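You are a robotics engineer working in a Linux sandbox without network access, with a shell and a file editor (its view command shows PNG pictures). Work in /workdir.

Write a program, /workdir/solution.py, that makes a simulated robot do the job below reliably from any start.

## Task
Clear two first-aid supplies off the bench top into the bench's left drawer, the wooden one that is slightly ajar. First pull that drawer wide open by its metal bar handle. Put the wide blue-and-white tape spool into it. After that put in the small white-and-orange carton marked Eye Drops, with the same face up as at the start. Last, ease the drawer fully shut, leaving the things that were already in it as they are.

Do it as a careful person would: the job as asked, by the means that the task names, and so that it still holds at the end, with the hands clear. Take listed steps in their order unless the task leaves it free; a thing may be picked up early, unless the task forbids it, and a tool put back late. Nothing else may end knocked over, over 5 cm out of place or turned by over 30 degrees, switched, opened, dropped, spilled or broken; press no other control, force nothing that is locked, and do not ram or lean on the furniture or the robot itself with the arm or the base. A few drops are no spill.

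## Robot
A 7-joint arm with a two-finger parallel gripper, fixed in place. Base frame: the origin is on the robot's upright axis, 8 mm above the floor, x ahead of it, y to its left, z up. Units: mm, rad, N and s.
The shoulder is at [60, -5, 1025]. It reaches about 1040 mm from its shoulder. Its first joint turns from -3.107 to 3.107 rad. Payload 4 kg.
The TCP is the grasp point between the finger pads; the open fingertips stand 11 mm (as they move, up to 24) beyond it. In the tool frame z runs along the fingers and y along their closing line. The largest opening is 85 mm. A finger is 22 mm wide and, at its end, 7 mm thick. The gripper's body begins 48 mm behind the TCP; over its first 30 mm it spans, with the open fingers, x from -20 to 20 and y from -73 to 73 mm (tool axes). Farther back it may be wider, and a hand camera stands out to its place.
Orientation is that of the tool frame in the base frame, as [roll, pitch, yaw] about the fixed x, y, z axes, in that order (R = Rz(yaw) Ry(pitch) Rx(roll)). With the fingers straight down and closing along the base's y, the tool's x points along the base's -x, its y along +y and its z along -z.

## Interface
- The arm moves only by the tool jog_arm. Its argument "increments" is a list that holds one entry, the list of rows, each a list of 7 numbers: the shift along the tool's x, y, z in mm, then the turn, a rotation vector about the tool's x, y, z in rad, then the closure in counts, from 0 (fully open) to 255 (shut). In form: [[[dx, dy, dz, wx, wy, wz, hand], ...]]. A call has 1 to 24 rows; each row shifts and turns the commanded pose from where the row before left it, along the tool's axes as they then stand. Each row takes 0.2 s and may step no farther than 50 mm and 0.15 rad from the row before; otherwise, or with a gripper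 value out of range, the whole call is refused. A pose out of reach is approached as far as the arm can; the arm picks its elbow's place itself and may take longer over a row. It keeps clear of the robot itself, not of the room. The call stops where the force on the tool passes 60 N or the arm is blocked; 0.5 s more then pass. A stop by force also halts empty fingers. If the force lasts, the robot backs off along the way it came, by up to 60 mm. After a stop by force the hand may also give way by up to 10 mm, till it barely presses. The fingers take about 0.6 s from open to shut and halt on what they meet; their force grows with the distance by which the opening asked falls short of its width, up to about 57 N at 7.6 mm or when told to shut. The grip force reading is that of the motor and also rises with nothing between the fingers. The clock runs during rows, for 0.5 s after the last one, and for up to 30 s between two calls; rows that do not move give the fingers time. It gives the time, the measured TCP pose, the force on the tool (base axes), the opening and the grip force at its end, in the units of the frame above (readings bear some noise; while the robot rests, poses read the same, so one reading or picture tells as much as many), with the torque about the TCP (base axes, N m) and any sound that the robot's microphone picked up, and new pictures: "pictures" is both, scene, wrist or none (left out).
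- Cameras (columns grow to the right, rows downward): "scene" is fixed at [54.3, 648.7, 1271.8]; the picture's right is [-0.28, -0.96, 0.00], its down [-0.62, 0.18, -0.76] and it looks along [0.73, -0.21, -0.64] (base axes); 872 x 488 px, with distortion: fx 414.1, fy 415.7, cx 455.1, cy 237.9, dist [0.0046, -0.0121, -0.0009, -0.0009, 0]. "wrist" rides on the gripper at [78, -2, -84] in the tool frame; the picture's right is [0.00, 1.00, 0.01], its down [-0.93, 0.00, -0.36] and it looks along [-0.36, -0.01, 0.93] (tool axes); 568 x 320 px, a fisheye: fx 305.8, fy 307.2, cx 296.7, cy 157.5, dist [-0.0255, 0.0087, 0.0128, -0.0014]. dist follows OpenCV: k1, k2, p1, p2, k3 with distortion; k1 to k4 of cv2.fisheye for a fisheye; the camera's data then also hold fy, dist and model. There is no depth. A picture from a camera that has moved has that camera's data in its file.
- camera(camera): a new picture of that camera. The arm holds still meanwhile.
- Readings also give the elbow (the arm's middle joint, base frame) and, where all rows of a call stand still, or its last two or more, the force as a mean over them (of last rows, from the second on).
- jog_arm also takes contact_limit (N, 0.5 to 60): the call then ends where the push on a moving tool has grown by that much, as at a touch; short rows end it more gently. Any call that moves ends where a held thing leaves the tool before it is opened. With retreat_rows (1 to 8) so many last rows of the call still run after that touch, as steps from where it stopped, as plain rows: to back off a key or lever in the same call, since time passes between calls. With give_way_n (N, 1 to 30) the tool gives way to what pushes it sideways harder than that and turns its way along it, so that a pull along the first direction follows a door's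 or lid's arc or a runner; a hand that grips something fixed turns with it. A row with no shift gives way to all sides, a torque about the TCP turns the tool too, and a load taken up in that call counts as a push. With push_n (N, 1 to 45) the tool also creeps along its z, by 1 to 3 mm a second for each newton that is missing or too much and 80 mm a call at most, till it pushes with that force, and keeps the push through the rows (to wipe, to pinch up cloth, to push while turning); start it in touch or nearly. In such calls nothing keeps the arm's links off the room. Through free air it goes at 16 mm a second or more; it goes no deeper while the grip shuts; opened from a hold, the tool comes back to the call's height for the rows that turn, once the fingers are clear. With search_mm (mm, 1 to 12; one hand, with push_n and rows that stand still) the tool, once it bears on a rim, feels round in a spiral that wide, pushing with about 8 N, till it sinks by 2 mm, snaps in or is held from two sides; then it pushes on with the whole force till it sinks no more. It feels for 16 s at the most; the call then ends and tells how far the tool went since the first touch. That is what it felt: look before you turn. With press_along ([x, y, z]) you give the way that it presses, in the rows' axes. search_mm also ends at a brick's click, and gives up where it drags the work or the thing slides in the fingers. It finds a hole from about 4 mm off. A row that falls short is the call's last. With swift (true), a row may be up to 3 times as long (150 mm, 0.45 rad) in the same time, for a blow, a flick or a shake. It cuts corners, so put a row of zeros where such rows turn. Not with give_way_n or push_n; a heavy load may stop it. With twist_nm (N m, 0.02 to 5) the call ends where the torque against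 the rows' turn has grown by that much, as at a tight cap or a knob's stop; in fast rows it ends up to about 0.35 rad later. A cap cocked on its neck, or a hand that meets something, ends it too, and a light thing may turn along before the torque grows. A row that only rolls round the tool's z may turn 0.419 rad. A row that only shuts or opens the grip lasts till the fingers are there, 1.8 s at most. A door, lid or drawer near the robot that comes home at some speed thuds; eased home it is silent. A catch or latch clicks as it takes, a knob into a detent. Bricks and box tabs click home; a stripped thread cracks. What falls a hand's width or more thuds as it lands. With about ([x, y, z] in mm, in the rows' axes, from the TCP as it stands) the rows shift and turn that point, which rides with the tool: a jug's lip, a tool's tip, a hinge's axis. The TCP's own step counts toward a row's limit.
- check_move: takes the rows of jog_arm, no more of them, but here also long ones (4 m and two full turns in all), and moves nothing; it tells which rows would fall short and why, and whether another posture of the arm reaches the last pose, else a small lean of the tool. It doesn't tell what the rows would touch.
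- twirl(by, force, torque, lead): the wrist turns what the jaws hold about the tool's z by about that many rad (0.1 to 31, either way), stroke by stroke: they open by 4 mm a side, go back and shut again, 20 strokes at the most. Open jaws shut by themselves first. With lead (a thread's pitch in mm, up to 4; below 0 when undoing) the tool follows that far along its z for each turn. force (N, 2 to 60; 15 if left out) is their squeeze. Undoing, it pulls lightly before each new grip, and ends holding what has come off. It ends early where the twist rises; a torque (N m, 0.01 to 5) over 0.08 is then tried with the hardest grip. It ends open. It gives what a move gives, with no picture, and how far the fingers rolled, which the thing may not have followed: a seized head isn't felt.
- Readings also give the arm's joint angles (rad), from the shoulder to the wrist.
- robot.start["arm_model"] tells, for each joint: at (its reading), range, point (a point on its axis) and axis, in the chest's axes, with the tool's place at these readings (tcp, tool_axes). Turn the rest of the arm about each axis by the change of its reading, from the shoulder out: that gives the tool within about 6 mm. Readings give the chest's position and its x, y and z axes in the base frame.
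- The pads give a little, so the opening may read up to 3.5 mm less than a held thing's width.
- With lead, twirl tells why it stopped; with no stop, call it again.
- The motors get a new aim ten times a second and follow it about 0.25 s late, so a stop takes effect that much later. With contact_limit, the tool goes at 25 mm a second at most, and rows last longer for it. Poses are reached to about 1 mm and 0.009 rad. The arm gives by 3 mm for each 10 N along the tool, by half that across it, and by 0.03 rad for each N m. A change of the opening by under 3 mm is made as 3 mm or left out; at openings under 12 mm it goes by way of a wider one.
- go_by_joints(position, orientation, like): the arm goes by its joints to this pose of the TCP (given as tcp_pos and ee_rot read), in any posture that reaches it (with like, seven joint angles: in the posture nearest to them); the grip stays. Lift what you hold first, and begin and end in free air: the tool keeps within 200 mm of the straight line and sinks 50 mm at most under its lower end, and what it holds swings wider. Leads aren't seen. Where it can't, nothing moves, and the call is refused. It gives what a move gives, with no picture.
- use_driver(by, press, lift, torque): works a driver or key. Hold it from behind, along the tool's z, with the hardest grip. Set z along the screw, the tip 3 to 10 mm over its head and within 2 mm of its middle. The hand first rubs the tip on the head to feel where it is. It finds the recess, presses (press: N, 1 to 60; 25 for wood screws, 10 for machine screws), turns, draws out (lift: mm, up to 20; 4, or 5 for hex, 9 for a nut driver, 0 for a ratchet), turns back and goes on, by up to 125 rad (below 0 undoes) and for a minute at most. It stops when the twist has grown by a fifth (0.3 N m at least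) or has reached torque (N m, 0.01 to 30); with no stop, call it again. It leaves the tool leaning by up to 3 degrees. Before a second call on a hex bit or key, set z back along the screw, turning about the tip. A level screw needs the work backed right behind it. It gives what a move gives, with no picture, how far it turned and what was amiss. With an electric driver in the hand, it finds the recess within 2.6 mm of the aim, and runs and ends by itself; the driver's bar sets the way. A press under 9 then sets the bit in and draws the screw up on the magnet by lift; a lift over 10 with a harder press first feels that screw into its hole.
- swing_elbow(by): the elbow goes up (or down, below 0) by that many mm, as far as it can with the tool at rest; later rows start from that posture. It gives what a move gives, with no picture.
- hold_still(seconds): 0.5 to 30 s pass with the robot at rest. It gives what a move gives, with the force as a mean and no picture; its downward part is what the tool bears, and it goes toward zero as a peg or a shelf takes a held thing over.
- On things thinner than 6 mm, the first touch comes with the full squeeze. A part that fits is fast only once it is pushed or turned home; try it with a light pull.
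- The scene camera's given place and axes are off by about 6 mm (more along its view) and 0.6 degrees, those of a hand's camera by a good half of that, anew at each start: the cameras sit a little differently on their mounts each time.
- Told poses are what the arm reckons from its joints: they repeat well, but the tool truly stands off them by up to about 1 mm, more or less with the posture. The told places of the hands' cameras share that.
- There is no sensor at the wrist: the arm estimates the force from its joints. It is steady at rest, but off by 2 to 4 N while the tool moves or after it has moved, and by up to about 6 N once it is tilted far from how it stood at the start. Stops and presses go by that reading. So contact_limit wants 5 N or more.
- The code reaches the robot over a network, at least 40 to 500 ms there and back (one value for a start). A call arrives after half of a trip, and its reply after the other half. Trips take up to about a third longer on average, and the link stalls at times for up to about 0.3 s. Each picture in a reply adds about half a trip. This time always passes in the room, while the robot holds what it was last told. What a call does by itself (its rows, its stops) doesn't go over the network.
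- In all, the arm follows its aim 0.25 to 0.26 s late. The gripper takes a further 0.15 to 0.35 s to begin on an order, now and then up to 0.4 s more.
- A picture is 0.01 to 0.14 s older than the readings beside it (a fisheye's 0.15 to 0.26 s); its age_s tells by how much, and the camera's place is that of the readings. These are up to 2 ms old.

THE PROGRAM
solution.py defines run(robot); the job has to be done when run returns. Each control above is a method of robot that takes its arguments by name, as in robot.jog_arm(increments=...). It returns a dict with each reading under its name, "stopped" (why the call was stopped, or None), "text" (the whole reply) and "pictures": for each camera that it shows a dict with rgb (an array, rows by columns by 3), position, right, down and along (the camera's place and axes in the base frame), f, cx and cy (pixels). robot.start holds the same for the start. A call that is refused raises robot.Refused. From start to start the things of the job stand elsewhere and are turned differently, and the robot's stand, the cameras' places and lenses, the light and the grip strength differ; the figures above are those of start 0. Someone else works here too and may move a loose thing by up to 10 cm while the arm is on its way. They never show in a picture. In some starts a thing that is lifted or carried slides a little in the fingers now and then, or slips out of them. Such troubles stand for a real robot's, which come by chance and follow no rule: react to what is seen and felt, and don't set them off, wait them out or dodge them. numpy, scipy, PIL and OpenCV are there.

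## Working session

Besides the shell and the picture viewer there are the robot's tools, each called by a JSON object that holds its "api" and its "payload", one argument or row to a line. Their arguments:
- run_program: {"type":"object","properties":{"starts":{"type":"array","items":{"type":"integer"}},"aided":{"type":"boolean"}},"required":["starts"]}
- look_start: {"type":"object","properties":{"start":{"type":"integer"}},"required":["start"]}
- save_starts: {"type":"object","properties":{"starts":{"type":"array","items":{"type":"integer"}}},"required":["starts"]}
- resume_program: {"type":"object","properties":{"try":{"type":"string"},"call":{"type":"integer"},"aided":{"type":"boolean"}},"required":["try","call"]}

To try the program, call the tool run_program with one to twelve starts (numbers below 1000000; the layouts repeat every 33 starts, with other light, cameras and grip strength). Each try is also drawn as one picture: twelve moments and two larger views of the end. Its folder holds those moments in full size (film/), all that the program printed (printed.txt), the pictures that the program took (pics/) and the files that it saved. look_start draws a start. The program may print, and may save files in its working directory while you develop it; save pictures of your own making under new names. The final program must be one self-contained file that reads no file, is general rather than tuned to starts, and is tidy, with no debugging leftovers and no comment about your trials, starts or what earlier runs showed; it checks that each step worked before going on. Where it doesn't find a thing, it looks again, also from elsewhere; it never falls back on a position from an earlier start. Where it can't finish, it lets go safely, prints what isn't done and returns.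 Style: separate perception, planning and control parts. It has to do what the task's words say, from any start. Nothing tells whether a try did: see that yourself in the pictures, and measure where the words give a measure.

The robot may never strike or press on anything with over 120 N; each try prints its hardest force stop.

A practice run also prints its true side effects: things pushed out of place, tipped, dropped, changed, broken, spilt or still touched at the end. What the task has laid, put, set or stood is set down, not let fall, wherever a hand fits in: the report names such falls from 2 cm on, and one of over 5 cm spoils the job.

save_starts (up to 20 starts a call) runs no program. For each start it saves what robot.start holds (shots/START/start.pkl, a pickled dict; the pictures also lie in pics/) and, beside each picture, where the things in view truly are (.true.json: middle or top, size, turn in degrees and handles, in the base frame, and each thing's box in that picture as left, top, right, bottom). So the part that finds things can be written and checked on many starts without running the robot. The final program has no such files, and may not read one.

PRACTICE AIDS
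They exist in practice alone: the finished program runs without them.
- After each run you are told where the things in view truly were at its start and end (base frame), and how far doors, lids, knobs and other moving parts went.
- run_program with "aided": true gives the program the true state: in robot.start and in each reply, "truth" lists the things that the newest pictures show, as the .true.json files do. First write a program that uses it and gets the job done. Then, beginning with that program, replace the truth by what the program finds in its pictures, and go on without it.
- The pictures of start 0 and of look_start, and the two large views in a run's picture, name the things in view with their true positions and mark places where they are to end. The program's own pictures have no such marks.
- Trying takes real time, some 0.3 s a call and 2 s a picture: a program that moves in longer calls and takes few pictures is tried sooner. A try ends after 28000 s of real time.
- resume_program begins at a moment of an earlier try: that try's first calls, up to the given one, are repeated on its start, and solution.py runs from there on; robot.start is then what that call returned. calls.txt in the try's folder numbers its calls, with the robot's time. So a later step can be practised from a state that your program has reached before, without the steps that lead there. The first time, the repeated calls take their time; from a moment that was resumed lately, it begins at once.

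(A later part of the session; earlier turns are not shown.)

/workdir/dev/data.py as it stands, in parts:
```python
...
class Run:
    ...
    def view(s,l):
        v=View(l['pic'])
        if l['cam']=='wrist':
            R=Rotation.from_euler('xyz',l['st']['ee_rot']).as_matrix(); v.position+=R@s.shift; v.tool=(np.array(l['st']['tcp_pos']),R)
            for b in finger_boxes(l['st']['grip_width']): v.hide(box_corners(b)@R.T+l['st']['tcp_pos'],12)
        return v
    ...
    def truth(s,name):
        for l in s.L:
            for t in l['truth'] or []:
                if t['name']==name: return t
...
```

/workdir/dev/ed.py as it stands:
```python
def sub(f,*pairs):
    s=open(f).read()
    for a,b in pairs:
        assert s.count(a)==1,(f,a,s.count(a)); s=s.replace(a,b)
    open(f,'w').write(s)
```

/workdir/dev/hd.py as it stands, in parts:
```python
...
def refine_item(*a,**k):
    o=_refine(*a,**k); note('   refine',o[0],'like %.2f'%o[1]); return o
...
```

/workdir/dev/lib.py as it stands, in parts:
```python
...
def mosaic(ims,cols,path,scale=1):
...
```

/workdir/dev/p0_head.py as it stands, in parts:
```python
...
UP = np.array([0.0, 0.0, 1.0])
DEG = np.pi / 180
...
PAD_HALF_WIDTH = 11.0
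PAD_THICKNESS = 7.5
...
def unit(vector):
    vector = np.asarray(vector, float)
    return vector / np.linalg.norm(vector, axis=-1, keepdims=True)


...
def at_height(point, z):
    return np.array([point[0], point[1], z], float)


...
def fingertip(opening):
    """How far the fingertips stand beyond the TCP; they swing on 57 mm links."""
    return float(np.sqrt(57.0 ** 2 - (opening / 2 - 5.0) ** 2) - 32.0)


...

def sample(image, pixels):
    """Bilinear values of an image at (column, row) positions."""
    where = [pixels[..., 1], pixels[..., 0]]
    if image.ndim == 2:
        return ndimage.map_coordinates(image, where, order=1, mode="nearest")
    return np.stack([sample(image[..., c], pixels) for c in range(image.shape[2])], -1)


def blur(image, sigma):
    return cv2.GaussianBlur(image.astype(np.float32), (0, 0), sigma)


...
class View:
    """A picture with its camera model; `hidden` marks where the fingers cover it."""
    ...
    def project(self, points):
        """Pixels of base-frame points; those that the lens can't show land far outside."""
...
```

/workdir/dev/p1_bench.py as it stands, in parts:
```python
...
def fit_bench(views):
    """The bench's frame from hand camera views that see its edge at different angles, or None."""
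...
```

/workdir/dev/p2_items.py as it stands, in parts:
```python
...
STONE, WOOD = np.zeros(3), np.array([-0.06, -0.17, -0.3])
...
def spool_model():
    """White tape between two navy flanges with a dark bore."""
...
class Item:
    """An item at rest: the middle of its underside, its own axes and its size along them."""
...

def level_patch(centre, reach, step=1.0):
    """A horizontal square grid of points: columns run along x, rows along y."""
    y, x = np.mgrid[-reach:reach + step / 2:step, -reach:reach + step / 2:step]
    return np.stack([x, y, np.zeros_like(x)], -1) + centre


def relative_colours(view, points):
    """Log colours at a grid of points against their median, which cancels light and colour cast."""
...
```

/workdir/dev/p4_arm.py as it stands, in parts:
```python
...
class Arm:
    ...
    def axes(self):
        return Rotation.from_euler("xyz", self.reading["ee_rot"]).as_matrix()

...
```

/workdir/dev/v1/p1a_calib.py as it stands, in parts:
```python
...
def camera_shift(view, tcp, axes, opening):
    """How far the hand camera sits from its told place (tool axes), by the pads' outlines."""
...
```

```bash
cd /workdir/dev; cat p1a_calib.py p1_bench.py p1b_bar.py; for r in 048_start76 051_start76 052_start76; do echo $r; grep 'fit_bench\|camera_shift\|refine spool\|touch_top\|feel' ../runs/$r/trace.txt | head -8 | cut -c1-200; done
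```

```text
# ---------------------------------------------------------------------------
# Perception: the hand camera's seat
# ---------------------------------------------------------------------------

def grid_around(centre, reach, step):
    """All points of a cubic grid, one per row."""
    ticks = np.arange(-reach, reach + step / 2, step)
    return np.stack(np.meshgrid(*[ticks] * len(centre)), -1).reshape(-1, len(centre)) + centre


def camera_shift(view, tcp, axes, opening):
    """How far the hand camera sits from its told place (tool axes), by the pads' outlines."""
    tip, half, x = fingertip(opening), opening / 2, PAD_HALF_WIDTH
    along = np.linspace(0.15, 0.85, 8)[:, None]
    points, outward = [], []
    for side in (-1, 1):
        corners = np.array([[x, half + PAD_THICKNESS, tip], [x, half, tip], [-x, half, tip],
                            [-x, half, tip - 25]]) * [1, side, 1] @ axes.T + tcp
        outline = view.project(corners)
        for k in range(3):
            normal = unit((outline[k + 1] - outline[k])[::-1] * [1, -1])
            points.append(corners[k] + along * (corners[k + 1] - corners[k]))
            outward += [normal * np.sign(normal @ (outline[k] - outline.mean(0)))] * len(along)
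    points, outward = np.concatenate(points), np.array(outward)
    light = blur(view.rgb.mean(-1), 0.8)

    def contrast(shifts):
        pixels = view.project(points - (shifts @ axes.T)[:, None])
        step = sample(light, pixels + outward) - sample(light, pixels - outward)
        return step.mean(1) / np.median(light)

    shift = np.zeros(3)
    for reach, step in ((10.0, 1.0), (1.5, 0.25)):
        shifts = grid_around(shift, reach, step)
        shift = shifts[np.argmax(contrast(shifts))]
    return shift if contrast(shift[None])[0] > 0.12 else np.zeros(3)


# ---------------------------------------------------------------------------
# Perception: the bench and its handle
# ---------------------------------------------------------------------------

def rim_edges(view):
    """Points where dark wood meets something pale.

    Returns for each its horizontal run per unit of drop below the camera, and the
    bearing from the wood to the pale side if the edge is a level one.
    """
    light = blur(view.log[..., 1:].mean(-1), 0.9)
    gradient = np.stack(np.gradient(light)[::-1], -1)
    strength = np.linalg.norm(gradient, axis=-1)
    rows, columns = np.nonzero(strength > 0.04)
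    pixels = np.column_stack([columns, rows]).astype(float)
    across = unit(gradient[rows, columns])
    before, here, after = (sample(strength, pixels + k * across) for k in (-1, 0, 1))
    shift = 0.5 * (before - after) / np.minimum(before - 2 * here + after, -1e-9)
    pixels += across * np.clip(shift, -1, 1)[:, None]
    redness = blur(view.log[..., 0] - view.log[..., 1], 1.2)
    dark, pale = pixels - 3.5 * across, pixels + 3.5 * across
    keep = ((here >= before) & (here > after) & view.shows(dark) & view.shows(pale)
            & (sample(redness, dark) - sample(redness, pale) > 0.04)
            & (sample(light, pale) - sample(light, dark) > 0.2))
    if not keep.any():
        return np.zeros((0, 2)), np.zeros(0)
    pixels, across = pixels[keep], across[keep]
    rays = view.rays(pixels)
    normal = np.cross(rays, view.rays(pixels + across[:, ::-1] * [1, -1]))
    normal *= np.sign(np.sum(normal * view.rays(pixels + across), 1))[:, None]
    down = rays[:, 2] < -0.12
    return rays[down, :2] / -rays[down, 2:], np.arctan2(normal[down, 1], normal[down, 0])


def guess_benches(views):
    """Likely front edges of the bench, best first, by voting over bearing, distance and height."""
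    edges = [rim_edges(view) for view in views]
    tops = np.arange(570.0, 900.0, 8.0)
    bins = np.arange(200.0, 1000.0, 6.0)
    found = []
    for yaw in np.arange(-135, 135.1, 0.75) * DEG:
        inward, votes = level(yaw)[:2], np.zeros((len(tops), len(bins)))
        for view, (runs, facing) in zip(views, edges):
            slopes = np.sort(runs[np.abs(wrap(facing - yaw)) < 14 * DEG] @ inward)
            drop = np.maximum(view.position[2] - tops, 1.0)[:, None]
            ahead = bins - view.position[:2] @ inward
            slack = 0.008 * (drop ** 2 + ahead ** 2) / drop + 3.0
            votes += np.sqrt(np.searchsorted(slopes, (ahead + slack) / drop)
                             - np.searchsorted(slopes, (ahead - slack) / drop))
        rows, columns = np.nonzero(votes >= 0.98 * votes.max())
        middle = len(rows) // 2
        found.append((votes.max(), Bench(yaw, bins[columns[middle]], tops[rows[middle]])))
    benches = []
    for votes, bench in sorted(found, key=lambda entry: -entry[0]):
        if votes > 10 and all(abs(wrap(bench.yaw - other.yaw)) > 25 * DEG for other in benches):
            benches.append(bench)
    return benches[:3]


def edge_points(view, edges, bench, slack):
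    """The runs and places of those edge points that lie on the bench's front edge."""
    runs, facing = edges
    drop = view.position[2] - bench.top
    points = view.position + np.column_stack([runs, -np.ones(len(runs))]) * drop
    slant = np.hypot(drop, bench.depth(view.position)) / drop
    keep = (np.abs(wrap(facing - bench.yaw)) < 20 * DEG) & (np.abs(bench.depth(points)) < slack * slant)
    return runs[keep], points[keep]


def left_end(views, bench):
    """The side coordinate up to which the front edge can be followed to the left without a break."""
    sides = np.concatenate([bench.side(edge_points(view, rim_edges(view), bench, 14.0)[1]) for view in views])
    counts, limits = np.histogram(sides, np.arange(-1600, 1600, 20.0))
    stretches = ndimage.find_objects(ndimage.label(ndimage.median_filter(counts, 3) >= 2)[0])
    if not stretches:
        raise Failure("the bench's front edge is not in sight")
    return float(limits[max(stretches, key=lambda stretch: counts[stretch].sum())[0].stop])


def fit_bench(views):
    """The bench's frame from hand camera views that see its edge at different angles, or None."""
    guesses = guess_benches(views)
    if not guesses:
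        return None
    bench, edges = guesses[0], [rim_edges(view) for view in views]
    for slack in (10.0, 5.0, 3.0):
        runs = [edge_points(view, edge, bench, slack)[0] for view, edge in zip(views, edges)]
        if sum(len(run) > 60 for run in runs) < 2:
            return None

        def misses(x):
            return np.concatenate([
                (view.position[:2] + run * (view.position[2] - x[2])) @ level(x[0])[:2] - x[1]
                for view, run in zip(views, runs)])

        bench = Bench(*optimize.least_squares(misses, [bench.yaw, bench.offset, bench.top],
                                              loss="cauchy", x_scale=[0.003, 1, 1]).x)
    return bench


def find_bar(view, bench, near):
    """The ray to the middle of a metal bar that shows against wood close to `near`, or None."""
    sight = unit(near - view.position)
    across = unit(np.cross(sight, bench.left))
    offsets, sides = np.mgrid[-90:91, -240:241].astype(float)
    plane = near + sides[..., None] * bench.left + offsets[..., None] * across
    colours, shown = view.rectify(plane)
    colours = cv2.blur(colours, (7, 1))
    blue, greyness = colours[..., 2], colours[..., 2] - colours[..., 0]
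    upright = np.ones((23, 1), np.uint8)
    metal = (cv2.morphologyEx(greyness, cv2.MORPH_TOPHAT, upright)
             + 0.3 * np.minimum(cv2.morphologyEx(blue, cv2.MORPH_TOPHAT, upright), 0.8))
    mask = cv2.morphologyEx(((metal > 0.25) & shown).astype(np.uint8), cv2.MORPH_OPEN,
                            np.ones((4, 15), np.uint8))
    count, labels, boxes, _ = cv2.connectedComponentsWithStats(mask)
    best, best_score = None, 0.0
    for label in range(1, count):
        first, row, length, height, area = boxes[label]
        ends = [max(first - 6, 0), min(first + length + 6, mask.shape[1] - 1)]
        score = metal[labels == label].sum()
        if (85 < length < 190 and height < 30 and 5 < area / length < 17
                and shown[row + height // 2, ends].all() and score > best_score):
            rows = np.arange(max(row - 4, 0), min(row + height + 4, len(mask)))
            profile = np.median(metal[rows, first + length // 4:first + 3 * length // 4], 1)
            weights = np.clip(profile / profile.max() - 0.35, 0, 0.3)
            middle = np.array([[first + (length - 1) / 2, rows @ weights / weights.sum()]])
            best, best_score = sample(plane, middle)[0], score
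    return None if best is None else unit(best - view.position)


def meeting_point(origins, rays):
    """The point closest to some rays, and the most that one of them misses it by."""
    across = np.array([np.eye(3) - np.outer(ray, ray) for ray in rays])
    point = np.linalg.solve(across.sum(0), np.einsum("nij,nj->i", across, origins))
    misses = np.einsum("nij,nj->ni", across, point - np.array(origins))
    return point, float(np.linalg.norm(misses, axis=1).max())


048_start76
<< camera_shift array([-3.8, 1. , 4.8])
<< fit_bench Bench(yaw=(-0.09326643371107715), offset=(526.2580260181927), top=(640.8021149590861))
   refine spool foot[662.6 149.5 640.8] up[0 0 1] yaw82 size[36.  36.  30.5] top[0 0 1] like 0.92
   refine spool foot[661.6 148.8 640.8] up[0 0 1] yaw81 size[36.  36.  30.5] top[0 0 1] like 0.87
   refine spool foot[413.  253.1 500.2] up[0 0 1] yaw54 size[36.  36.  30.5] top[0 0 1] like 0.94
051_start76
<< camera_shift array([-3.8, 1. , 4.8])
<< fit_bench Bench(yaw=(-0.09330678038951594), offset=(526.1263135136768), top=(641.2531038094701))
052_start76
<< camera_shift array([ 3. , -3.5, -4.2])
<< fit_bench Bench(yaw=(-0.09262698692998568), offset=(528.1376114883461), top=(639.0615282183337))
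   refine spool foot[663.2 153.  639.1] up[0 0 1] yaw60 size[36.  36.  40.7] top[0 0 1] like 0.89
   refine spool foot[715.8  44.  639.1] up[0 1 0] yaw90 size[27.8 27.8 32.3] top[0 1 0] like 0.23
   refine spool foot[994.6 423.7 639.1] up[0 0 1] yaw68 size[82.5 82.5 30.9] top[0 0 1] like 0.66
   refine spool foot[999.9 678.1 639.1] up[0 1 0] yaw112 size[57.  57.  24.2] top[0 1 0] like 0.53
   refine spool foot[775.4 386.4 639.1] up[0 0 1] yaw59 size[69.  69.  76.2] top[0 0 1] like 0.23
   refine spool foot[766.3 -51.5 639.1] up[0 0 1] yaw70 size[76.8 76.8 17.8] top[0 0 1] like 0.15
```

```bash
cd /workdir/dev; cat data.py; cat t_fing.py | head -50
```

```text
import glob, pickle, os, time
from lib import mosaic
def src(*fs): return ''.join(open('/workdir/dev/'+f).read() for f in fs)
exec(src(*sorted(os.path.basename(f) for f in glob.glob('/workdir/dev/p[0-4]*.py'))))
class Run:
    def __init__(s,d):
        s.name=os.path.basename(d); s.L=pickle.load(open(d+'/log.pkl','rb'))
        if os.path.exists(d+'/state.pkl'):
            s.S=pickle.load(open(d+'/state.pkl','rb')); s.bench=Bench(*s.S['bench']); s.bar=s.S['bar']; s.shift=s.S['shift']; s.pulled=s.S.get('pulled')
    def view(s,l):
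        v=View(l['pic'])
        if l['cam']=='wrist':
            R=Rotation.from_euler('xyz',l['st']['ee_rot']).as_matrix(); v.position+=R@s.shift; v.tool=(np.array(l['st']['tcp_pos']),R)
            for b in finger_boxes(l['st']['grip_width']): v.hide(box_corners(b)@R.T+l['st']['tcp_pos'],12)
        return v
    def views(s,tag): return [s.view(l) for l in s.L if l['tag']==tag]
    def truth(s,name):
        for l in s.L:
            for t in l['truth'] or []:
                if t['name']==name: return t
def runs(pat): return [Run(d) for d in sorted(glob.glob('/workdir/runs/'+pat)) if os.path.exists(d+'/state.pkl')]
def show(c): return 255*np.clip((np.exp(c)-6)/np.percentile(np.exp(c),99),0,1)**.7
def cases(f='cases.pkl'):
    C=pickle.load(open('/workdir/dev/'+f,'rb'))
    for c in C:
        r=Run.__new__(Run); r.shift=c['shift']; c['V']=[r.view(l) for l in c['L']]
    return C
from lib import shot, mosaic
exec(open('p0_head.py').read()+open('p1a_calib.py').read())
S=[]
for s in range(40):
    d,t=shot(s); v=View(d['pictures']['wrist']); R=Rotation.from_euler('xyz',d['ee_rot']).as_matrix()
    S.append(camera_shift(v,np.array(d['tcp_pos']),R,d['grip_width']))
S=np.array(S); print(S.T); print(S.mean(0),S.std(0),np.median(S,0),fingertip(85.2))
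```

```bash
cd /workdir/dev; cat > t_cal.py <<'E'
import glob,pickle,os
out=[]
for d in sorted(glob.glob('/workdir/runs/0[345]*')):
    f=d+'/log.pkl'
    if not os.path.exists(f): continue
    L=pickle.load(open(f,'rb'))
    c=[l for l in L if l['tag']=='calibrate_camera']
    if not c: continue
    others=[l for l in L if l['cam']=='wrist' and l['tag'] in('find_bench','follow_edge')]
    out.append(dict(name=os.path.basename(d),l=c[0],others=others))
pickle.dump(out,open('cal.pkl','wb')); print(len(out))
E
python3 t_cal.py; cat > t_cal2.py <<'E'
from data import *
np.set_printoptions(suppress=True,precision=1,linewidth=200)
C=pickle.load(open('cal.pkl','rb'))
ims=[]; S={}
for c in C:
    l=c['l']; v=View(l['pic']); R=Rotation.from_euler('xyz',l['st']['ee_rot']).as_matrix(); p=np.array(l['st']['tcp_pos']); w=l['st']['grip_width']
    s=camera_shift(v,p,R,w); S.setdefault(int(c['name'][9:]),[]).append(s)
    if c['name'] in('052_start76','048_start76'):
        im=cv2.resize(v.rgb.astype(np.uint8),None,fx=2,fy=2,interpolation=cv2.INTER_CUBIC)
        v.position+=R@s
        tip, half, x = fingertip(w), w / 2, PAD_HALF_WIDTH
        for side in(-1,1):
            corners = np.array([[x, half + PAD_THICKNESS, tip], [x, half, tip], [-x, half, tip],[-x, half, tip - 25]]) * [1, side, 1] @ R.T + p
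            cv2.polylines(im,[np.round(2*v.project(corners)+.5).astype(np.int32)],False,(255,0,0),1)
        ims.append(im)
mosaic(ims,1,'cal76.png')
for k in sorted(S): print(k,*np.unique(np.round(S[k]),axis=0))
E
python3 t_cal2.py | tr '\n' ';'
```

```text
83
3 [-4.  1. -0.];23 [ 1.  2. -1.] [ 2.  2. -1.];28 [-0. -1. -4.];30 [ 2. -2. -1.];31 [-1.  1. -0.];32 [ 4. -2. -2.];33 [-3. -1. -1.];34 [ 4. -2. -1.];35 [-0.  3.  0.] [-0.  4.  0.];36 [ 2. -3. -6.] [ 5. -3. -5.];37 [ 1. -1. -2.];38 [-3.  1.  4.];39 [-2.  2. 12.];40 [ 2. -0.  2.];41 [ 1.  1. -2.];42 [4. 0. 2.];43 [ 0. -2.  0.];44 [-3. -1.  5.];45 [ 2. -2. -3.] [ 2. -1. -3.];46 [ 1. -1.  0.];47 [-0. -2.  3.];48 [-4. -0.  5.];49 [ 2. -1. -6.];50 [ 3. -2. -3.] [ 3. -2. -2.];51 [-2. -0.  0.];52 [-2.  4.  3.] [-2.  4.  4.];53 [-1. -2.  2.];54 [ 0. -2. 10.];55 [ 2.  3. -0.];56 [-2. -5.  1.];57 [ 1. -4.  5.];58 [ 0. -4.  4.];59 [-2.  0.  4.] [-1. -0.  4.];60 [ 8.  0. -5.];61 [-1.  1.  4.] [-0.  1.  4.];62 [ 2.  2. -3.];63 [ 2. -4. -8.];64 [ 0.  0. -1.];65 [ 4. -0. -6.];66 [ 0.  3. -6.];67 [ 5. -0. -3.];68 [-4. -0.  2.];69 [-2. -2.  8.];70 [ 1. -0. -4.];71 [-2.  1.  3.];72 [-5. -2.  2.];73 [ 0. -3. -6.];74 [-2. -4.  3.];75 [-1.  0.  0.];76 [-4.  1.  5.] [ 3. -4. -4.];77 [ 4. -2. -2.];78 [-2. -2.  2.];79 [-1. -1. -3.];80 [ 0. -2. -5.];81 [ 1.  0. -5.];82 [-2. -5. -0.];83 [-3.  0.  1.];84 [-4. -2.  6.];85 [-2. -2. -2.];86 [ 2. -4.  0.];87 [-2. -2. -1.];88 [-1. -3. -0.];89 [-2. -4.  2.];
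```

View /workdir/pics/cal76.png

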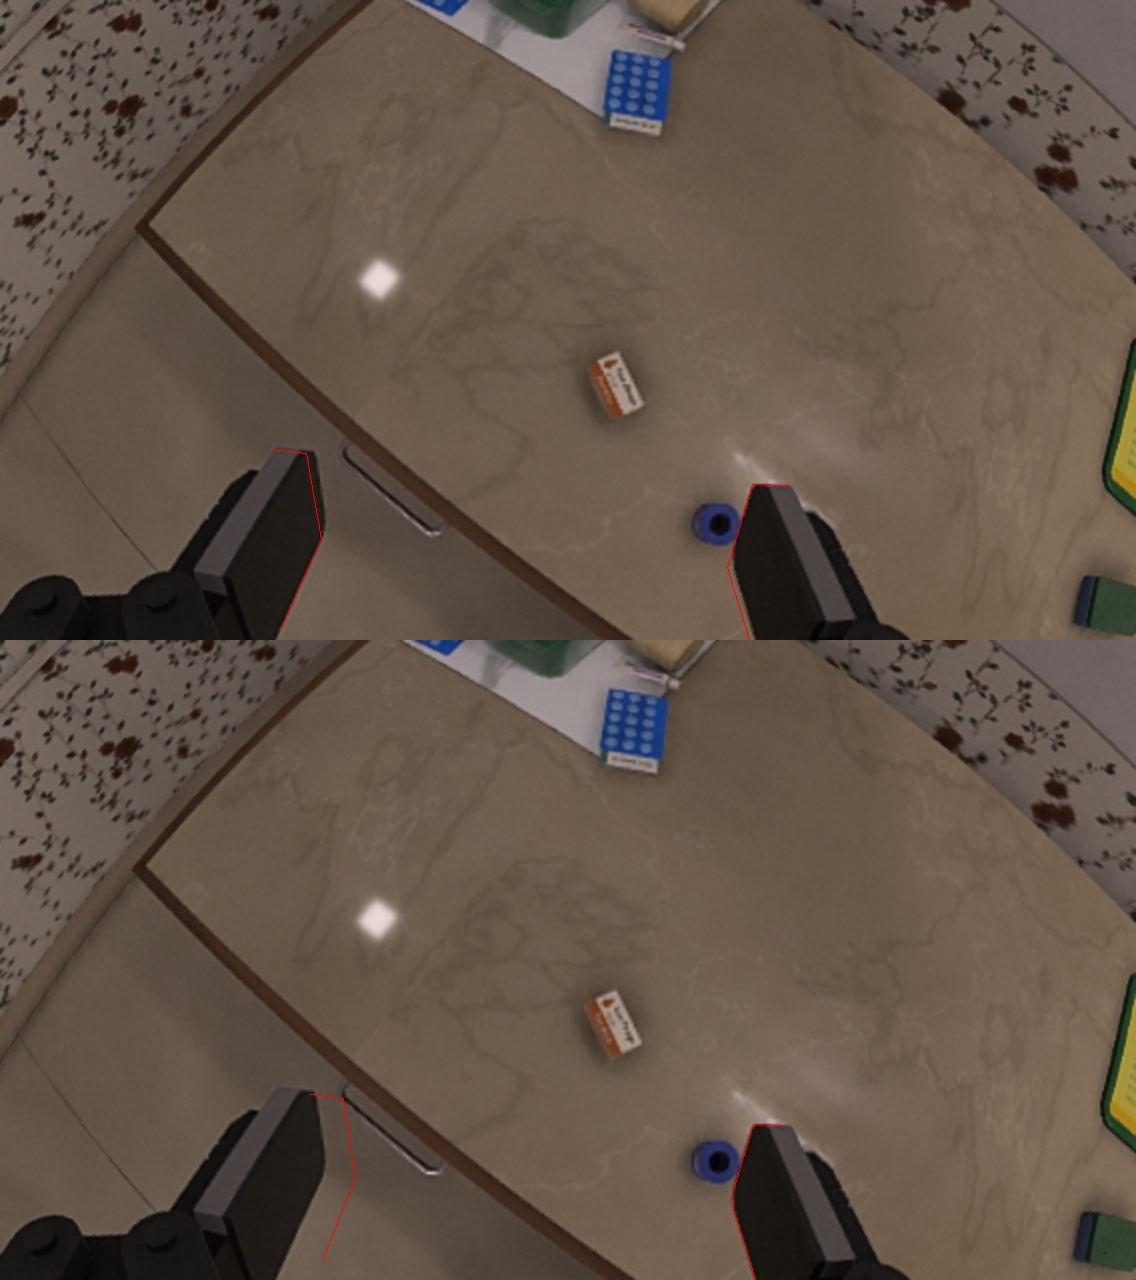

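```bash
cd /workdir/dev; cp p1a_calib.py old_calib.py; cat > p1a_calib.py <<'E'
# ---------------------------------------------------------------------------
# Perception: the hand camera's seat
# ---------------------------------------------------------------------------

def find_outline(light, corners, reach, step):
    """Shifts a dark body's outline to where it shows best; returns its corners and the contrast there."""
    along = np.linspace(0.15, 0.85, 8)[:, None]
    pixels, outward = [], []
    for a, b in zip(corners, corners[1:]):
        normal = unit((b - a)[::-1] * [1, -1])
        pixels += list(a + along * (b - a))
        outward += [normal * np.sign(normal @ (a - corners.mean(0)))] * len(along)
    shifts = level_patch(np.zeros(3), reach, step)[..., :2].reshape(-1, 1, 2)
    contrast = (sample(light, shifts + pixels + outward) - sample(light, shifts + pixels - outward)).mean(1)
    return corners + shifts[np.argmax(contrast)], contrast.max() / np.median(light)


def camera_shift(view, tcp, axes, opening):
    """How far the hand camera sits from its told place (tool axes), by the pads' outlines."""
    tip, half, x = fingertip(opening), opening / 2, PAD_HALF_WIDTH
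    pad = np.array([[x, half + PAD_THICKNESS, tip], [x, half, tip], [-x, half, tip], [-x, half, tip - 25]])
    pads, light, shift = np.array([pad, pad * [1, -1, 1]]), blur(view.rgb.mean(-1), 0.8), np.zeros(3)

    def outlines(trial):
        return view.project((pads - trial) @ axes.T + tcp)

    for reach, step in ((45.0, 1.0), (5.0, 0.25)):
        found, contrasts = zip(*(find_outline(light, corners, reach, step) for corners in outlines(shift)))
        shift = optimize.least_squares(lambda trial: (outlines(trial) - found).ravel(), shift).x
    agrees = min(contrasts) > 0.1 and np.abs(outlines(shift) - found).max() < 5
    return shift if agrees else np.zeros(3)


E
python3 - <<'E'
from ed import sub
t='''def level_patch(centre, reach, step=1.0):
    """A horizontal square grid of points: columns run along x, rows along y."""
    y, x = np.mgrid[-reach:reach + step / 2:step, -reach:reach + step / 2:step]
    return np.stack([x, y, np.zeros_like(x)], -1) + centre


'''
sub('p2_items.py',(t,''))
sub('p0_head.py',('def sample(image, pixels):',t+'def sample(image, pixels):'))
E
grep -n grid_around p*.py
cat > t_cal2.py <<'E'
from data import *
np.set_printoptions(suppress=True,precision=1,linewidth=200)
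C=pickle.load(open('cal.pkl','rb'))
exec(open('p1a_calib.py').read().replace('return shift if agrees else np.zeros(3)','return shift,min(contrasts),np.abs(outlines(shift) - found).max()').replace('def camera_shift','def new_shift'))
exec(open('old_calib.py').read())
A=[]
for c in C:
    o=[]
    for l in [c['l']]+c['others'][:4]:
        if 'ee_rot' not in l['st']: continue
        v=View(l['pic']); R=Rotation.from_euler('xyz',l['st']['ee_rot']).as_matrix(); p=np.array(l['st']['tcp_pos']); w=l['st']['grip_width']
        if not o: s=camera_shift(v,p,R,w)
        o.append(new_shift(v,p,R,w))
    A.append([*o[0][0],o[0][1],o[0][2],np.linalg.norm(s-o[0][0]),max(np.linalg.norm(x[0]-o[0][0]) for x in o)])
    if A[-1][-2]>1.5 or A[-1][-1]>1.5: print(c['name'],s,o[0][0],'%.2f %.1f'%o[0][1:],[('%.1f/%.2f/%.1f'%(np.linalg.norm(x[0]-o[0][0]),x[1],x[2])) for x in o[1:]])
np.set_printoptions(precision=2)
A=np.array(A); print(A.mean(0),A.std(0),A.min(0),A.max(0),sep='\n')
E
python3 t_cal2.py
```

```text
031_start30 [ 1.5 -1.5 -1.2] [ 0.7 -1.5 -1.1] 0.29 0.3 ['5.3/0.23/4.8', '0.6/0.35/0.1', '2.1/0.33/2.5', '0.5/0.30/0.2']
031_start31 [-0.8  0.8 -0.2] [-0.8  0.7 -0.1] 0.27 0.5 ['0.8/0.29/3.0', '1.2/0.33/2.0', '1.7/0.30/0.2', '1.3/0.18/1.9']
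031_start32 [ 4.5 -1.5 -2.5] [ 4.1 -1.5 -1.7] 0.27 0.5 ['24.5/0.08/6.4', '0.8/0.27/0.3', '1.2/0.27/0.9', '2.6/0.18/0.5']
034_start33 [-3.  -1.2 -1.2] [-0.8 -1.4 -0.5] 0.27 0.6 ['1.5/0.28/3.5', '0.8/0.34/0.7', '0.4/0.35/0.5', '1.0/0.34/1.2']
034_start34 [ 3.5 -2.2 -0.8] [ 2.2 -2.6 -0.6] 0.33 2.8 ['2.9/0.22/3.4', '1.0/0.34/3.0', '1.4/0.34/0.5', '8.9/0.23/2.7']
034_start36 [ 4.8 -3.2 -4.8] [ 2.5 -3.7 -4.7] 0.29 1.6 ['2.4/0.22/1.0', '0.5/0.18/1.9', '0.3/0.22/2.0', '0.3/0.27/1.6']
034_start38 [-2.8  1.2  3.5] [-2.8  1.4  2.6] 0.32 0.4 ['5.2/0.23/5.6', '1.0/0.18/2.5', '0.4/0.29/0.7', '0.4/0.17/0.3']
040_start36 [ 2.5 -3.2 -5.5] [ 2.5 -3.2 -4.9] 0.29 1.7 ['2.8/0.22/1.0', '0.4/0.18/1.8', '0.5/0.22/1.8', '0.2/0.26/1.8']
040_start41 [ 0.8  1.  -2.5] [ 0.6  1.1 -2.5] 0.26 0.9 ['1.3/0.21/1.9', '1.4/0.35/0.4', '1.7/0.34/0.4', '1.7/0.15/0.6']
040_start42 [4.  0.5 2.5] [3.9 0.7 2.6] 0.28 0.5 ['14.8/0.00/1.1', '0.3/0.31/0.5', '1.3/0.26/2.3', '0.2/0.24/0.5']
040_start43 [ 0.5 -2.5  0.2] [ 0.  -2.3  0.6] 0.32 0.2 ['23.7/0.02/3.7', '1.5/0.33/0.2', '1.8/0.31/0.5', '0.5/0.16/0.4']
041_start45 [ 1.5 -1.  -3. ] [ 1.2 -0.9 -2.8] 0.28 0.3 ['4.3/0.18/4.6', '0.7/0.34/2.5', '0.4/0.36/0.4', '1.3/0.14/2.3']
041_start49 [ 1.8 -1.  -6. ] [ 1.  -0.9 -6.2] 0.29 2.2 ['1.8/0.21/0.7', '0.5/0.26/2.2', '1.8/0.25/0.7', '0.9/0.21/0.8']
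041_start51 [-1.5 -0.5  0.2] [-1.5 -0.5 -0.2] 0.33 1.0 ['1.2/0.27/3.7', '0.9/0.38/3.6', '1.6/0.38/1.4', '1.7/0.37/1.9']
042_start45 [ 1.5 -1.5 -3. ] [ 1.1 -1.4 -2.9] 0.29 0.4 ['4.6/0.18/4.6', '1.3/0.33/2.9', '0.7/0.36/0.4', '0.8/0.32/0.4']
042_start50 [ 3.  -2.2 -3. ] [ 2.7 -2.1 -2.4] 0.25 0.2 ['1.6/0.27/2.3', '1.2/0.30/2.1', '1.3/0.32/2.3', '1.1/0.14/2.6']
042_start54 [ 0.  -2.5 10. ] [ 0.1 -2.6  9.9] 0.32 0.5 ['25.4/0.04/3.8', '0.5/0.33/0.4', '0.5/0.27/0.6', '0.9/0.17/3.0']
042_start56 [-2.  -4.8  0.8] [-0.9 -5.1  1.3] 0.23 2.5 ['8.6/0.18/3.3', '1.0/0.25/0.2', '1.0/0.21/0.4', '0.5/0.13/2.4']
043_start57 [ 1.2 -4.2  5. ] [ 2.1 -4.4  5.5] 0.28 2.9 ['24.4/0.11/3.9', '0.2/0.31/2.9', '1.2/0.32/0.6', '1.0/0.28/0.3']
043_start59 [-1.2 -0.2  4. ] [-1.4 -0.2  4.1] 0.25 0.4 ['1.4/0.25/0.4', '0.5/0.33/0.6', '1.3/0.32/2.6', '1.7/0.23/2.6']
043_start60 [ 8.5  0.5 -5. ] [ 6.9  0.3 -4.4] 0.33 3.7 ['4.0/0.17/4.9', '1.4/0.32/0.7', '0.5/0.32/2.9', '0.8/0.24/3.8']
043_start62 [ 2.   1.5 -3. ] [ 1.   1.7 -2.9] 0.32 2.4 ['1.3/0.29/0.5', '1.6/0.31/2.5', '1.5/0.34/0.4', '1.7/0.25/0.4']
043_start63 [ 2.2 -4.5 -8.5] [ 0.5 -4.3 -7.6] 0.29 1.8 ['1.0/0.23/1.8', '1.1/0.36/0.9', '1.0/0.37/0.9', '1.4/0.31/1.4']
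044_start64 [ 0.5  0.2 -1. ] [ 0.4  0.4 -0.8] 0.25 0.3 ['25.6/0.14/5.7', '1.8/0.32/2.7', '1.0/0.20/2.3', '1.0/0.18/2.0']
044_start65 [ 4.2 -0.2 -5.8] [ 3.2 -0.4 -5.3] 0.30 2.0 ['1.2/0.17/0.7', '1.1/0.30/0.9', '0.8/0.29/3.7', '5.1/0.17/5.1']
044_start67 [ 4.8 -0.2 -3. ] [ 4.8 -0.3 -2.8] 0.29 0.7 ['1.5/0.24/2.3', '1.7/0.32/2.5', '2.3/0.34/0.5', '1.5/0.17/2.6']
044_start69 [-2.  -2.2  7.5] [-1.1 -2.3  7.9] 0.33 2.7 ['1.9/0.42/1.2', '0.7/0.22/0.9', '0.4/0.19/0.8', '0.9/0.23/0.7']
044_start70 [ 1.  -0.5 -3.8] [-0.9 -0.5 -4.1] 0.29 0.7 ['0.9/0.35/1.7', '0.5/0.29/2.3', '1.1/0.29/2.1', '1.1/0.21/2.5']
044_start71 [-2.   1.   3.2] [-2.1  0.9  3.3] 0.29 0.6 ['2.4/0.30/0.6', '0.3/0.22/1.1', '0.6/0.28/1.3', '0.7/0.22/1.2']
044_start72 [-5.2 -2.2  2.5] [-5.1 -2.1  2.3] 0.32 0.9 ['8.6/0.06/2.8', '0.4/0.35/0.7', '1.3/0.30/3.0', '0.2/0.26/0.6']
044_start73 [ 0.  -3.2 -5.5] [-0.1 -3.2 -5.1] 0.33 0.5 ['5.6/0.18/5.4', '1.4/0.32/2.3', '1.1/0.30/2.3', '1.5/0.22/2.9']
048_start23 [ 2.5  1.8 -0.8] [ 0.8  2.  -0.7] 0.29 1.7 ['1.0/0.28/2.8', '0.6/0.22/2.8', '0.7/0.24/0.9', '0.8/0.25/0.8']
048_start59 [-1.5  0.   4.2] [-1.7  0.1  4.5] 0.26 0.5 ['1.7/0.25/0.4', '0.9/0.33/0.6', '1.5/0.32/2.5', '2.1/0.23/2.7']
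048_start75 [-1.  0.  0.] [-1.1 -0.   0.2] 0.29 0.9 ['2.5/0.11/1.1', '0.7/0.29/0.5', '1.8/0.28/2.8', '0.3/0.23/0.4']
048_start76 [-3.8  1.   4.8] [-4.2  0.4  3. ] 0.31 3.6 ['2.1/0.12/0.6', '1.0/0.37/1.6', '28.1/0.21/1.6', '0.9/0.27/1.3']
048_start78 [-2.5 -2.5  2. ] [-2.7 -2.4  2.1] 0.35 0.4 ['0.2/0.32/0.5', '1.5/0.33/2.3', '1.2/0.31/2.0', '1.5/0.18/2.4']
048_start79 [-0.8 -1.  -2.8] [-0.1 -1.  -1.9] 0.29 1.7 ['26.9/0.10/2.7', '0.4/0.32/1.9', '1.4/0.32/0.8', '8.2/0.14/5.1']
051_start76 [-3.8  1.   4.8] [-4.2  0.4  3. ] 0.31 3.6 ['2.1/0.12/0.6', '1.0/0.37/1.4', '29.1/0.21/2.3', '0.9/0.27/1.5']
052_start76 [ 3.  -3.5 -4.2] [-4.  -0.   2.9] 0.31 3.7 ['1.9/0.12/0.6', '1.1/0.37/1.6', '29.8/0.20/2.8', '0.9/0.29/1.7']
052_start80 [ 0.5 -1.5 -5.2] [ 0.2 -1.5 -4.8] 0.30 0.4 ['0.2/0.35/0.6', '0.9/0.31/2.4', '1.6/0.28/2.8', '0.1/0.23/0.6']
052_start81 [ 1.2  0.  -5. ] [ 0.9  0.1 -4.7] 0.31 0.4 ['8.5/0.18/5.0', '0.5/0.33/0.7', '2.1/0.32/0.5', '0.7/0.17/0.8']
052_start82 [-2.  -4.8 -0.2] [-3.6 -5.1  0. ] 0.42 2.8 ['0.7/0.26/2.5', '0.3/0.32/2.4', '1.9/0.21/0.6', '0.2/0.22/2.6']
052_start89 [-2.5 -4.2  2.5] [-3.4 -4.6  2.3] 0.27 3.3 ['1.6/0.21/0.6', '0.9/0.25/0.5', '1.1/0.22/1.2', '0.8/0.21/1.1']
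[-0.24 -0.56  0.57  0.31  1.6   0.89  4.87]
[2.3  2.24 3.87 0.04 1.12 1.21 7.87]
[-5.12 -5.13 -7.59  0.23  0.17  0.11  0.48]
[ 6.92  4.12 11.45  0.44  3.69 10.59 29.75]
```

```bash
cd /workdir/dev; cat > t_cal3.py <<'E'
from data import *
np.set_printoptions(suppress=True,precision=1,linewidth=200)
C=pickle.load(open('cal.pkl','rb'))
exec(open('p1a_calib.py').read().replace('return shift if agrees else np.zeros(3)','return shift,found,outlines(shift)').replace('def camera_shift','def new_shift'))
ims=[]
for c in C:
  if c['name'] in('052_start76','052_start89','043_start60','052_start80'):
    for l in [c['l']]+c['others'][2:3]:
        v=View(l['pic']); R=Rotation.from_euler('xyz',l['st']['ee_rot']).as_matrix(); p=np.array(l['st']['tcp_pos']); w=l['st']['grip_width']
        s,f,o=new_shift(v,p,R,w); K=4
        im=cv2.resize(np.clip(255*(v.rgb/np.percentile(v.rgb,90))**.6,0,255).astype(np.uint8),None,fx=K,fy=K,interpolation=cv2.INTER_CUBIC)
        for a in f: cv2.polylines(im,[np.round(K*a+(K-1)/2).astype(np.int32)],False,(255,0,0),1)
        for a in f[::-1]:
            x,y=np.round(K*a[1]).astype(int); q=np.pad(im,((0,400),(0,0),(0,0)))[y-30:y+290,x-140:x+140]; ims.append(q)
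        print(c['name'],s,np.abs(o-f).max().round(1))
mosaic(ims,4,'cal76.png')
E
python3 t_cal3.py
```

```text
043_start60 [ 6.9  0.3 -4.4] 3.7
043_start60 [ 7.3 -0.  -4.4] 2.9
052_start76 [-4.  -0.   2.9] 3.7
052_start76 [ 14.   -9.3 -18.9] 2.8
052_start80 [ 0.2 -1.5 -4.8] 0.4
052_start80 [ 0.3 -1.8 -3.2] 2.8
052_start89 [-3.4 -4.6  2.3] 3.3
052_start89 [-4.1 -4.3  1.4] 1.2
```

View /workdir/pics/cal76.png

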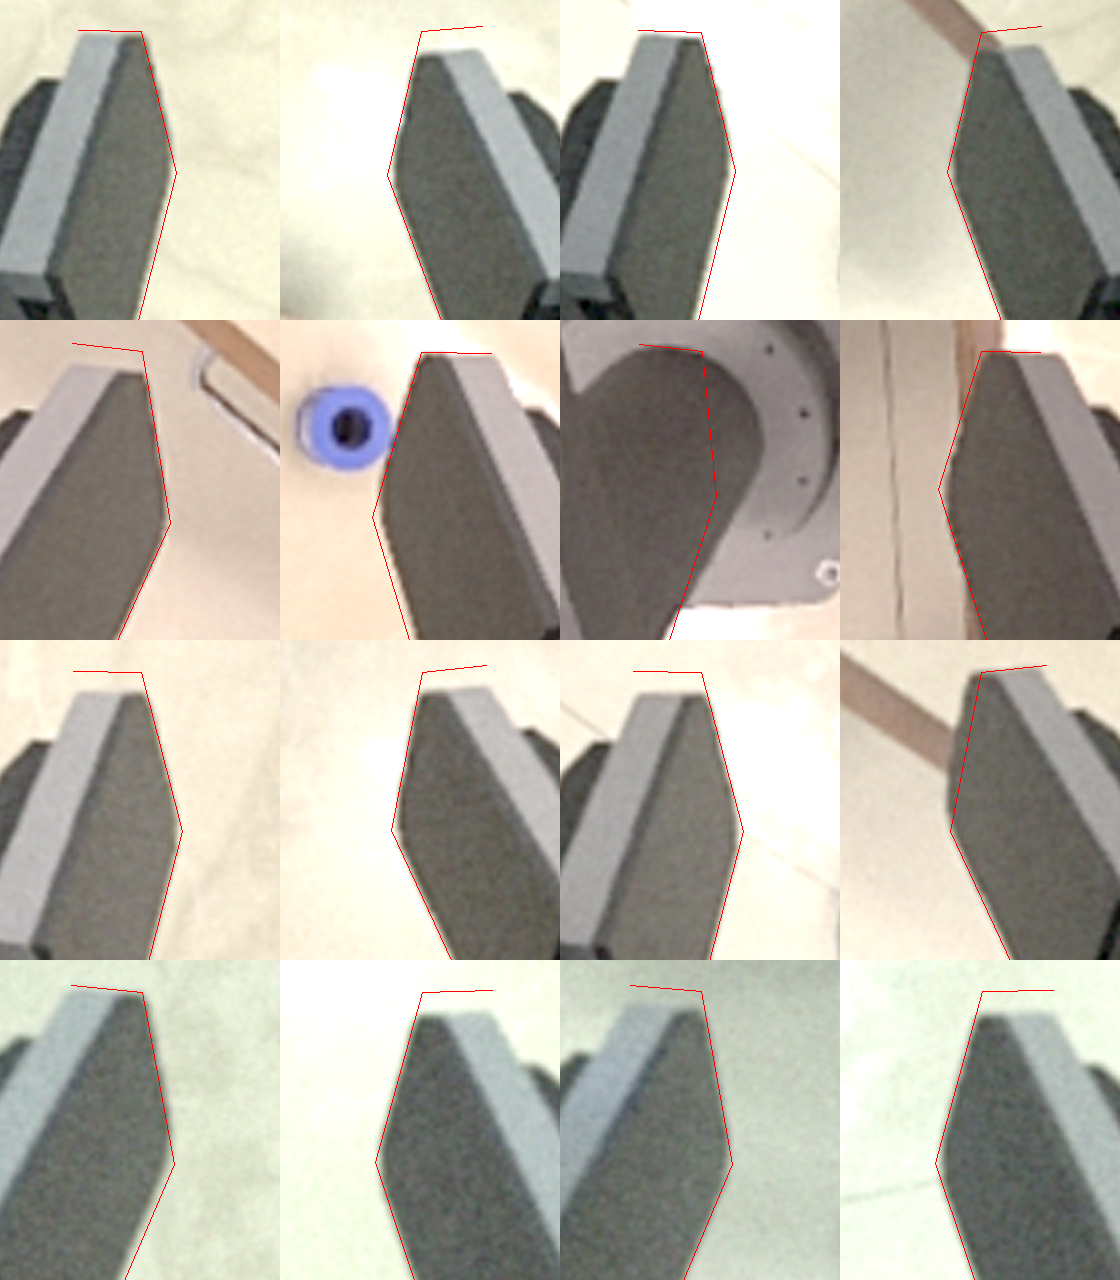

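```bash
cd /workdir/dev; cat > t_cal4.py <<'E'
from data import *
np.set_printoptions(suppress=True,precision=2,linewidth=200)
C=pickle.load(open('cal.pkl','rb')); C=list({c['name'][9:]:c for c in C}.values())
for hw in (9.0,9.25,9.5,9.75,10,10.5):
    exec(open('p1a_calib.py').read().replace('return shift if agrees else np.zeros(3)','return shift,min(contrasts),np.abs(outlines(shift) - found).max()').replace('def camera_shift','def new_shift').replace('PAD_HALF_WIDTH',str(hw)))
    A=[]
    for c in C:
        l=c['l']; v=View(l['pic']); R=Rotation.from_euler('xyz',l['st']['ee_rot']).as_matrix(); p=np.array(l['st']['tcp_pos']); w=l['st']['grip_width']
        o=new_shift(v,p,R,w); A.append([*o[0],o[1],o[2]])
    A=np.array(A); print(hw,A.mean(0),A.std(0),A.min(0),A.max(0))
E
python3 t_cal4.py
```

```text
9.0 [ 0.43 -1.   -0.7   0.38  0.62] [2.31 2.03 3.79 0.05 0.33] [-4.14 -5.08 -9.19  0.25  0.15] [7.66 3.93 9.79 0.55 1.89]
9.25 [ 0.42 -1.   -0.47  0.39  0.61] [2.32 2.03 3.77 0.05 0.34] [-4.24 -5.06 -8.96  0.25  0.12] [7.72 3.91 9.97 0.59 1.86]
9.5 [ 0.42 -1.   -0.26  0.4   0.6 ] [2.33 2.03 3.77 0.05 0.38] [-4.24 -5.08 -8.71  0.25  0.03] [ 7.62  3.97 10.2   0.61  1.98]
9.75 [ 0.39 -0.99 -0.03  0.4   0.61] [2.34 2.02 3.74 0.05 0.36] [-4.21 -5.07 -8.49  0.24  0.13] [ 7.7   3.95 10.47  0.61  1.81]
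10 [ 0.38 -0.99  0.18  0.39  0.64] [2.35 2.03 3.75 0.05 0.36] [-4.26 -5.08 -8.24  0.24  0.08] [ 7.8   3.96 10.65  0.58  1.79]
10.5 [ 0.36 -0.98  0.61  0.35  0.72] [2.35 2.03 3.72 0.04 0.5 ] [-4.25 -5.11 -7.7   0.25  0.1 ] [ 7.66  3.92 11.04  0.48  2.83]
```

```bash
cd /workdir/dev; python3 - <<'E'
from ed import sub
sub('p1a_calib.py',("tip, half, x = fingertip(opening), opening / 2, PAD_HALF_WIDTH\n","tip, half, x = fingertip(opening), opening / 2, PAD_HALF_WIDTH - 1.4     # a pad shows a little narrower\n"),
 (".max() < 5",".max() < 4"))
E
cat > t_cal5.py <<'E'
from data import *
from multiprocessing import Pool
cv2.setNumThreads(1)
np.set_printoptions(suppress=True,precision=2,linewidth=200)
C=pickle.load(open('cal.pkl','rb')); C=list({c['name'][9:]:c for c in C}.values())
def job(c):
    d='/workdir/runs/'+c['name']
    if not os.path.exists(d+'/state.pkl'): return
    r=Run(d); l=c['l']; t=r.truth('tape spool')
    v=View(l['pic']); R=Rotation.from_euler('xyz',l['st']['ee_rot']).as_matrix(); p=np.array(l['st']['tcp_pos']); w=l['st']['grip_width']
    L=[x for x in r.L if x['tag']=='find_on_top'][3:6]
    T=[x for q in L for x in q['truth'] or [] if x['name']=='tape spool']
    if len(T)<3 or np.ptp([x['centre'] for x in T],axis=0).max()>1: return
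    t=T[0]; out=[]
    for s in (r.shift,camera_shift(v,p,R,w)):
        r.shift=s
        b=fit_bench([r.view(x) for x in r.L if x['tag']=='find_bench'][-3:])
        V=[r.view(x) for x in L]; m=spool_model()
        it,_=refine_item(Item(m,at_height(t['centre'],b.top),np.eye(3),m.usual_size,UP),V,STONE,resize=True)
        top=t['centre'][2]-t['size'][2]/2
        out.append([*(it.foot-t['centre'])[:2],b.top-top,it.size[0]-t['size'][0],it.size[2]-t['size'][2]])
    return c['name'],out
with Pool(4) as P: O=[o for o in P.map(job,C) if o]
A=np.array([o[1] for o in O if o[0]!='052_start76']); print(len(A))
print('mean',A.mean(0),'std',A.std(0),'max',np.abs(A).max(0),sep='\n'); print([np.round(o[1],1) for o in O if o[0]=='052_start76'])
E
nproc; time python3 t_cal5.py
```

```text
2
48
mean
[[ 0.76  0.05 -0.93  0.32  0.54]
 [ 1.02  0.16 -0.65  0.42  0.55]]
std
[[1.11 1.07 1.31 0.39 1.22]
 [0.9  0.88 1.33 0.36 1.23]]
max
[[3.5  3.   5.61 1.25 4.8 ]
 [2.5  2.5  4.87 1.05 4.05]]
[array([[ 3. ,  4. , -9.4,  1. , 16. ],
       [ 1. ,  0. , -3.7,  0.2,  4.3]])]
real	0m41.874s
user	1m16.510s
sys	0m3.562s
```

```bash
cd /workdir/dev; cat > t_cal6.py <<'E'
exec(open('t_cal5.py').read().split('def job')[0])
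def seat(view, tcp, axes, opening):
    tip, half, x = fingertip(opening), opening / 2, PAD_HALF_WIDTH - 1.4
    pad = np.array([[x, half + PAD_THICKNESS, tip], [x, half, tip], [-x, half, tip], [-x, half, tip - 25]])
    pads, light, shift = np.array([pad, pad * [1, -1, 1]]), blur(view.rgb.mean(-1), 0.8), np.zeros(6)
    def outlines(trial):
        return fix(view,trial,axes).project(pads @ axes.T + tcp)
    for reach, step in ((45.0, 1.0), (5.0, 0.25)):
        found, contrasts = zip(*(find_outline(light, corners, reach, step) for corners in outlines(shift)))
        shift = optimize.least_squares(lambda trial: np.r_[(outlines(trial) - found).ravel(),0.5*trial/([3]*3+[0.006]*3)], shift,x_scale=[3]*3+[0.006]*3).x
    return shift
def fix(v,s,R):
    v=copy(v); v.position=v.position+R@s[:3]; v.axes=Rotation.from_rotvec(s[3:]).as_matrix()@v.axes; return v
def job(c):
    d='/workdir/runs/'+c['name']
    if not os.path.exists(d+'/state.pkl'): return
    r=Run(d); l=c['l']; t=r.truth('tape spool')
    v=View(l['pic']); R=Rotation.from_euler('xyz',l['st']['ee_rot']).as_matrix(); p=np.array(l['st']['tcp_pos']); w=l['st']['grip_width']
    L=[x for x in r.L if x['tag']=='find_on_top'][3:6]
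    T=[x for q in L for x in q['truth'] or [] if x['name']=='tape spool']
    if len(T)<3 or np.ptp([x['centre'] for x in T],axis=0).max()>1: return
    t=T[0]; out=[]; r.shift=np.zeros(3)
    for s in (seat(v,p,R,w),):
        W=lambda x:(lambda v:fix(v,s,v.tool[1]))(r.view(x))
        b=fit_bench([W(x) for x in r.L if x['tag']=='find_bench'][-3:])
        V=[W(x) for x in L]; m=spool_model()
        it,_=refine_item(Item(m,at_height(t['centre'],b.top),np.eye(3),m.usual_size,UP),V,STONE,resize=True)
        top=t['centre'][2]-t['size'][2]/2
        out.append([*(it.foot-t['centre'])[:2],b.top-top,it.size[0]-t['size'][0],it.size[2]-t['size'][2],*s[3:]/DEG])
    return c['name'],out
exec('with Pool'+open('t_cal5.py').read().split('with Pool')[1])
E
time python3 t_cal6.py
```

```text
multiprocessing.pool.RemoteTraceback: 
"""
Traceback (most recent call last):
  File "/workdir/dev/t_cal6.py", line 25, in job
    b=fit_bench([W(x) for x in r.L if x['tag']=='find_bench'][-3:])
                 ~^^^
  File "/workdir/dev/t_cal6.py", line 24, in <lambda>
    W=lambda x:(lambda v:fix(v,s,v.tool[1]))(r.view(x))
               ~~~~~~~~~~~~~~~~~~~~~~~~~~~~~^^^^^^^^^^^
  File "/workdir/dev/t_cal6.py", line 24, in <lambda>
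    W=lambda x:(lambda v:fix(v,s,v.tool[1]))(r.view(x))
                                 ^^^^^^
AttributeError: 'View' object has no attribute 'tool'
"""

The above exception was the direct cause of the following exception:

Traceback (most recent call last):
  File "/workdir/dev/t_cal6.py", line 31, in <module>
    exec('with Pool'+open('t_cal5.py').read().split('with Pool')[1])
    ~~~~^^^^^^^^^^^^^^^^^^^^^^^^^^^^^^^^^^^^^^^^^^^^^^^^^^^^^^^^^^^^
  File "<string>", line 1, in <module>
AttributeError: 'View' object has no attribute 'tool'

real	0m2.217s
user	0m2.184s
sys	0m1.348s
```

```bash
cd /workdir/dev; sed -i "s/if x\['tag'\]=='find_bench'\]/if x['tag']=='find_bench' and x['cam']=='wrist']/" t_cal5.py t_cal6.py; python3 t_cal5.py; python3 t_cal6.py
```

```text
48
mean
[[ 0.76  0.05 -0.93  0.32  0.54]
 [ 1.02  0.16 -0.65  0.42  0.55]]
std
[[1.11 1.07 1.31 0.39 1.22]
 [0.9  0.88 1.33 0.36 1.23]]
max
[[3.5  3.   5.61 1.25 4.8 ]
 [2.5  2.5  4.87 1.05 4.05]]
[array([[ 3. ,  4. , -9.4,  1. , 16. ],
       [ 1. ,  0. , -3.7,  0.2,  4.3]])]
48
mean
[[ 0.96  0.12 -0.82  0.38  0.73  0.    0.05 -0.05]]
std
[[0.93 0.89 1.25 0.41 1.13 0.13 0.14 0.17]]
max
[[2.7  2.   4.68 1.2  4.45 0.35 0.33 0.52]]
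[array([[ 1.2,  1. , -3.5,  0.2,  4. , -0. ,  0.1,  0.4]])]
```

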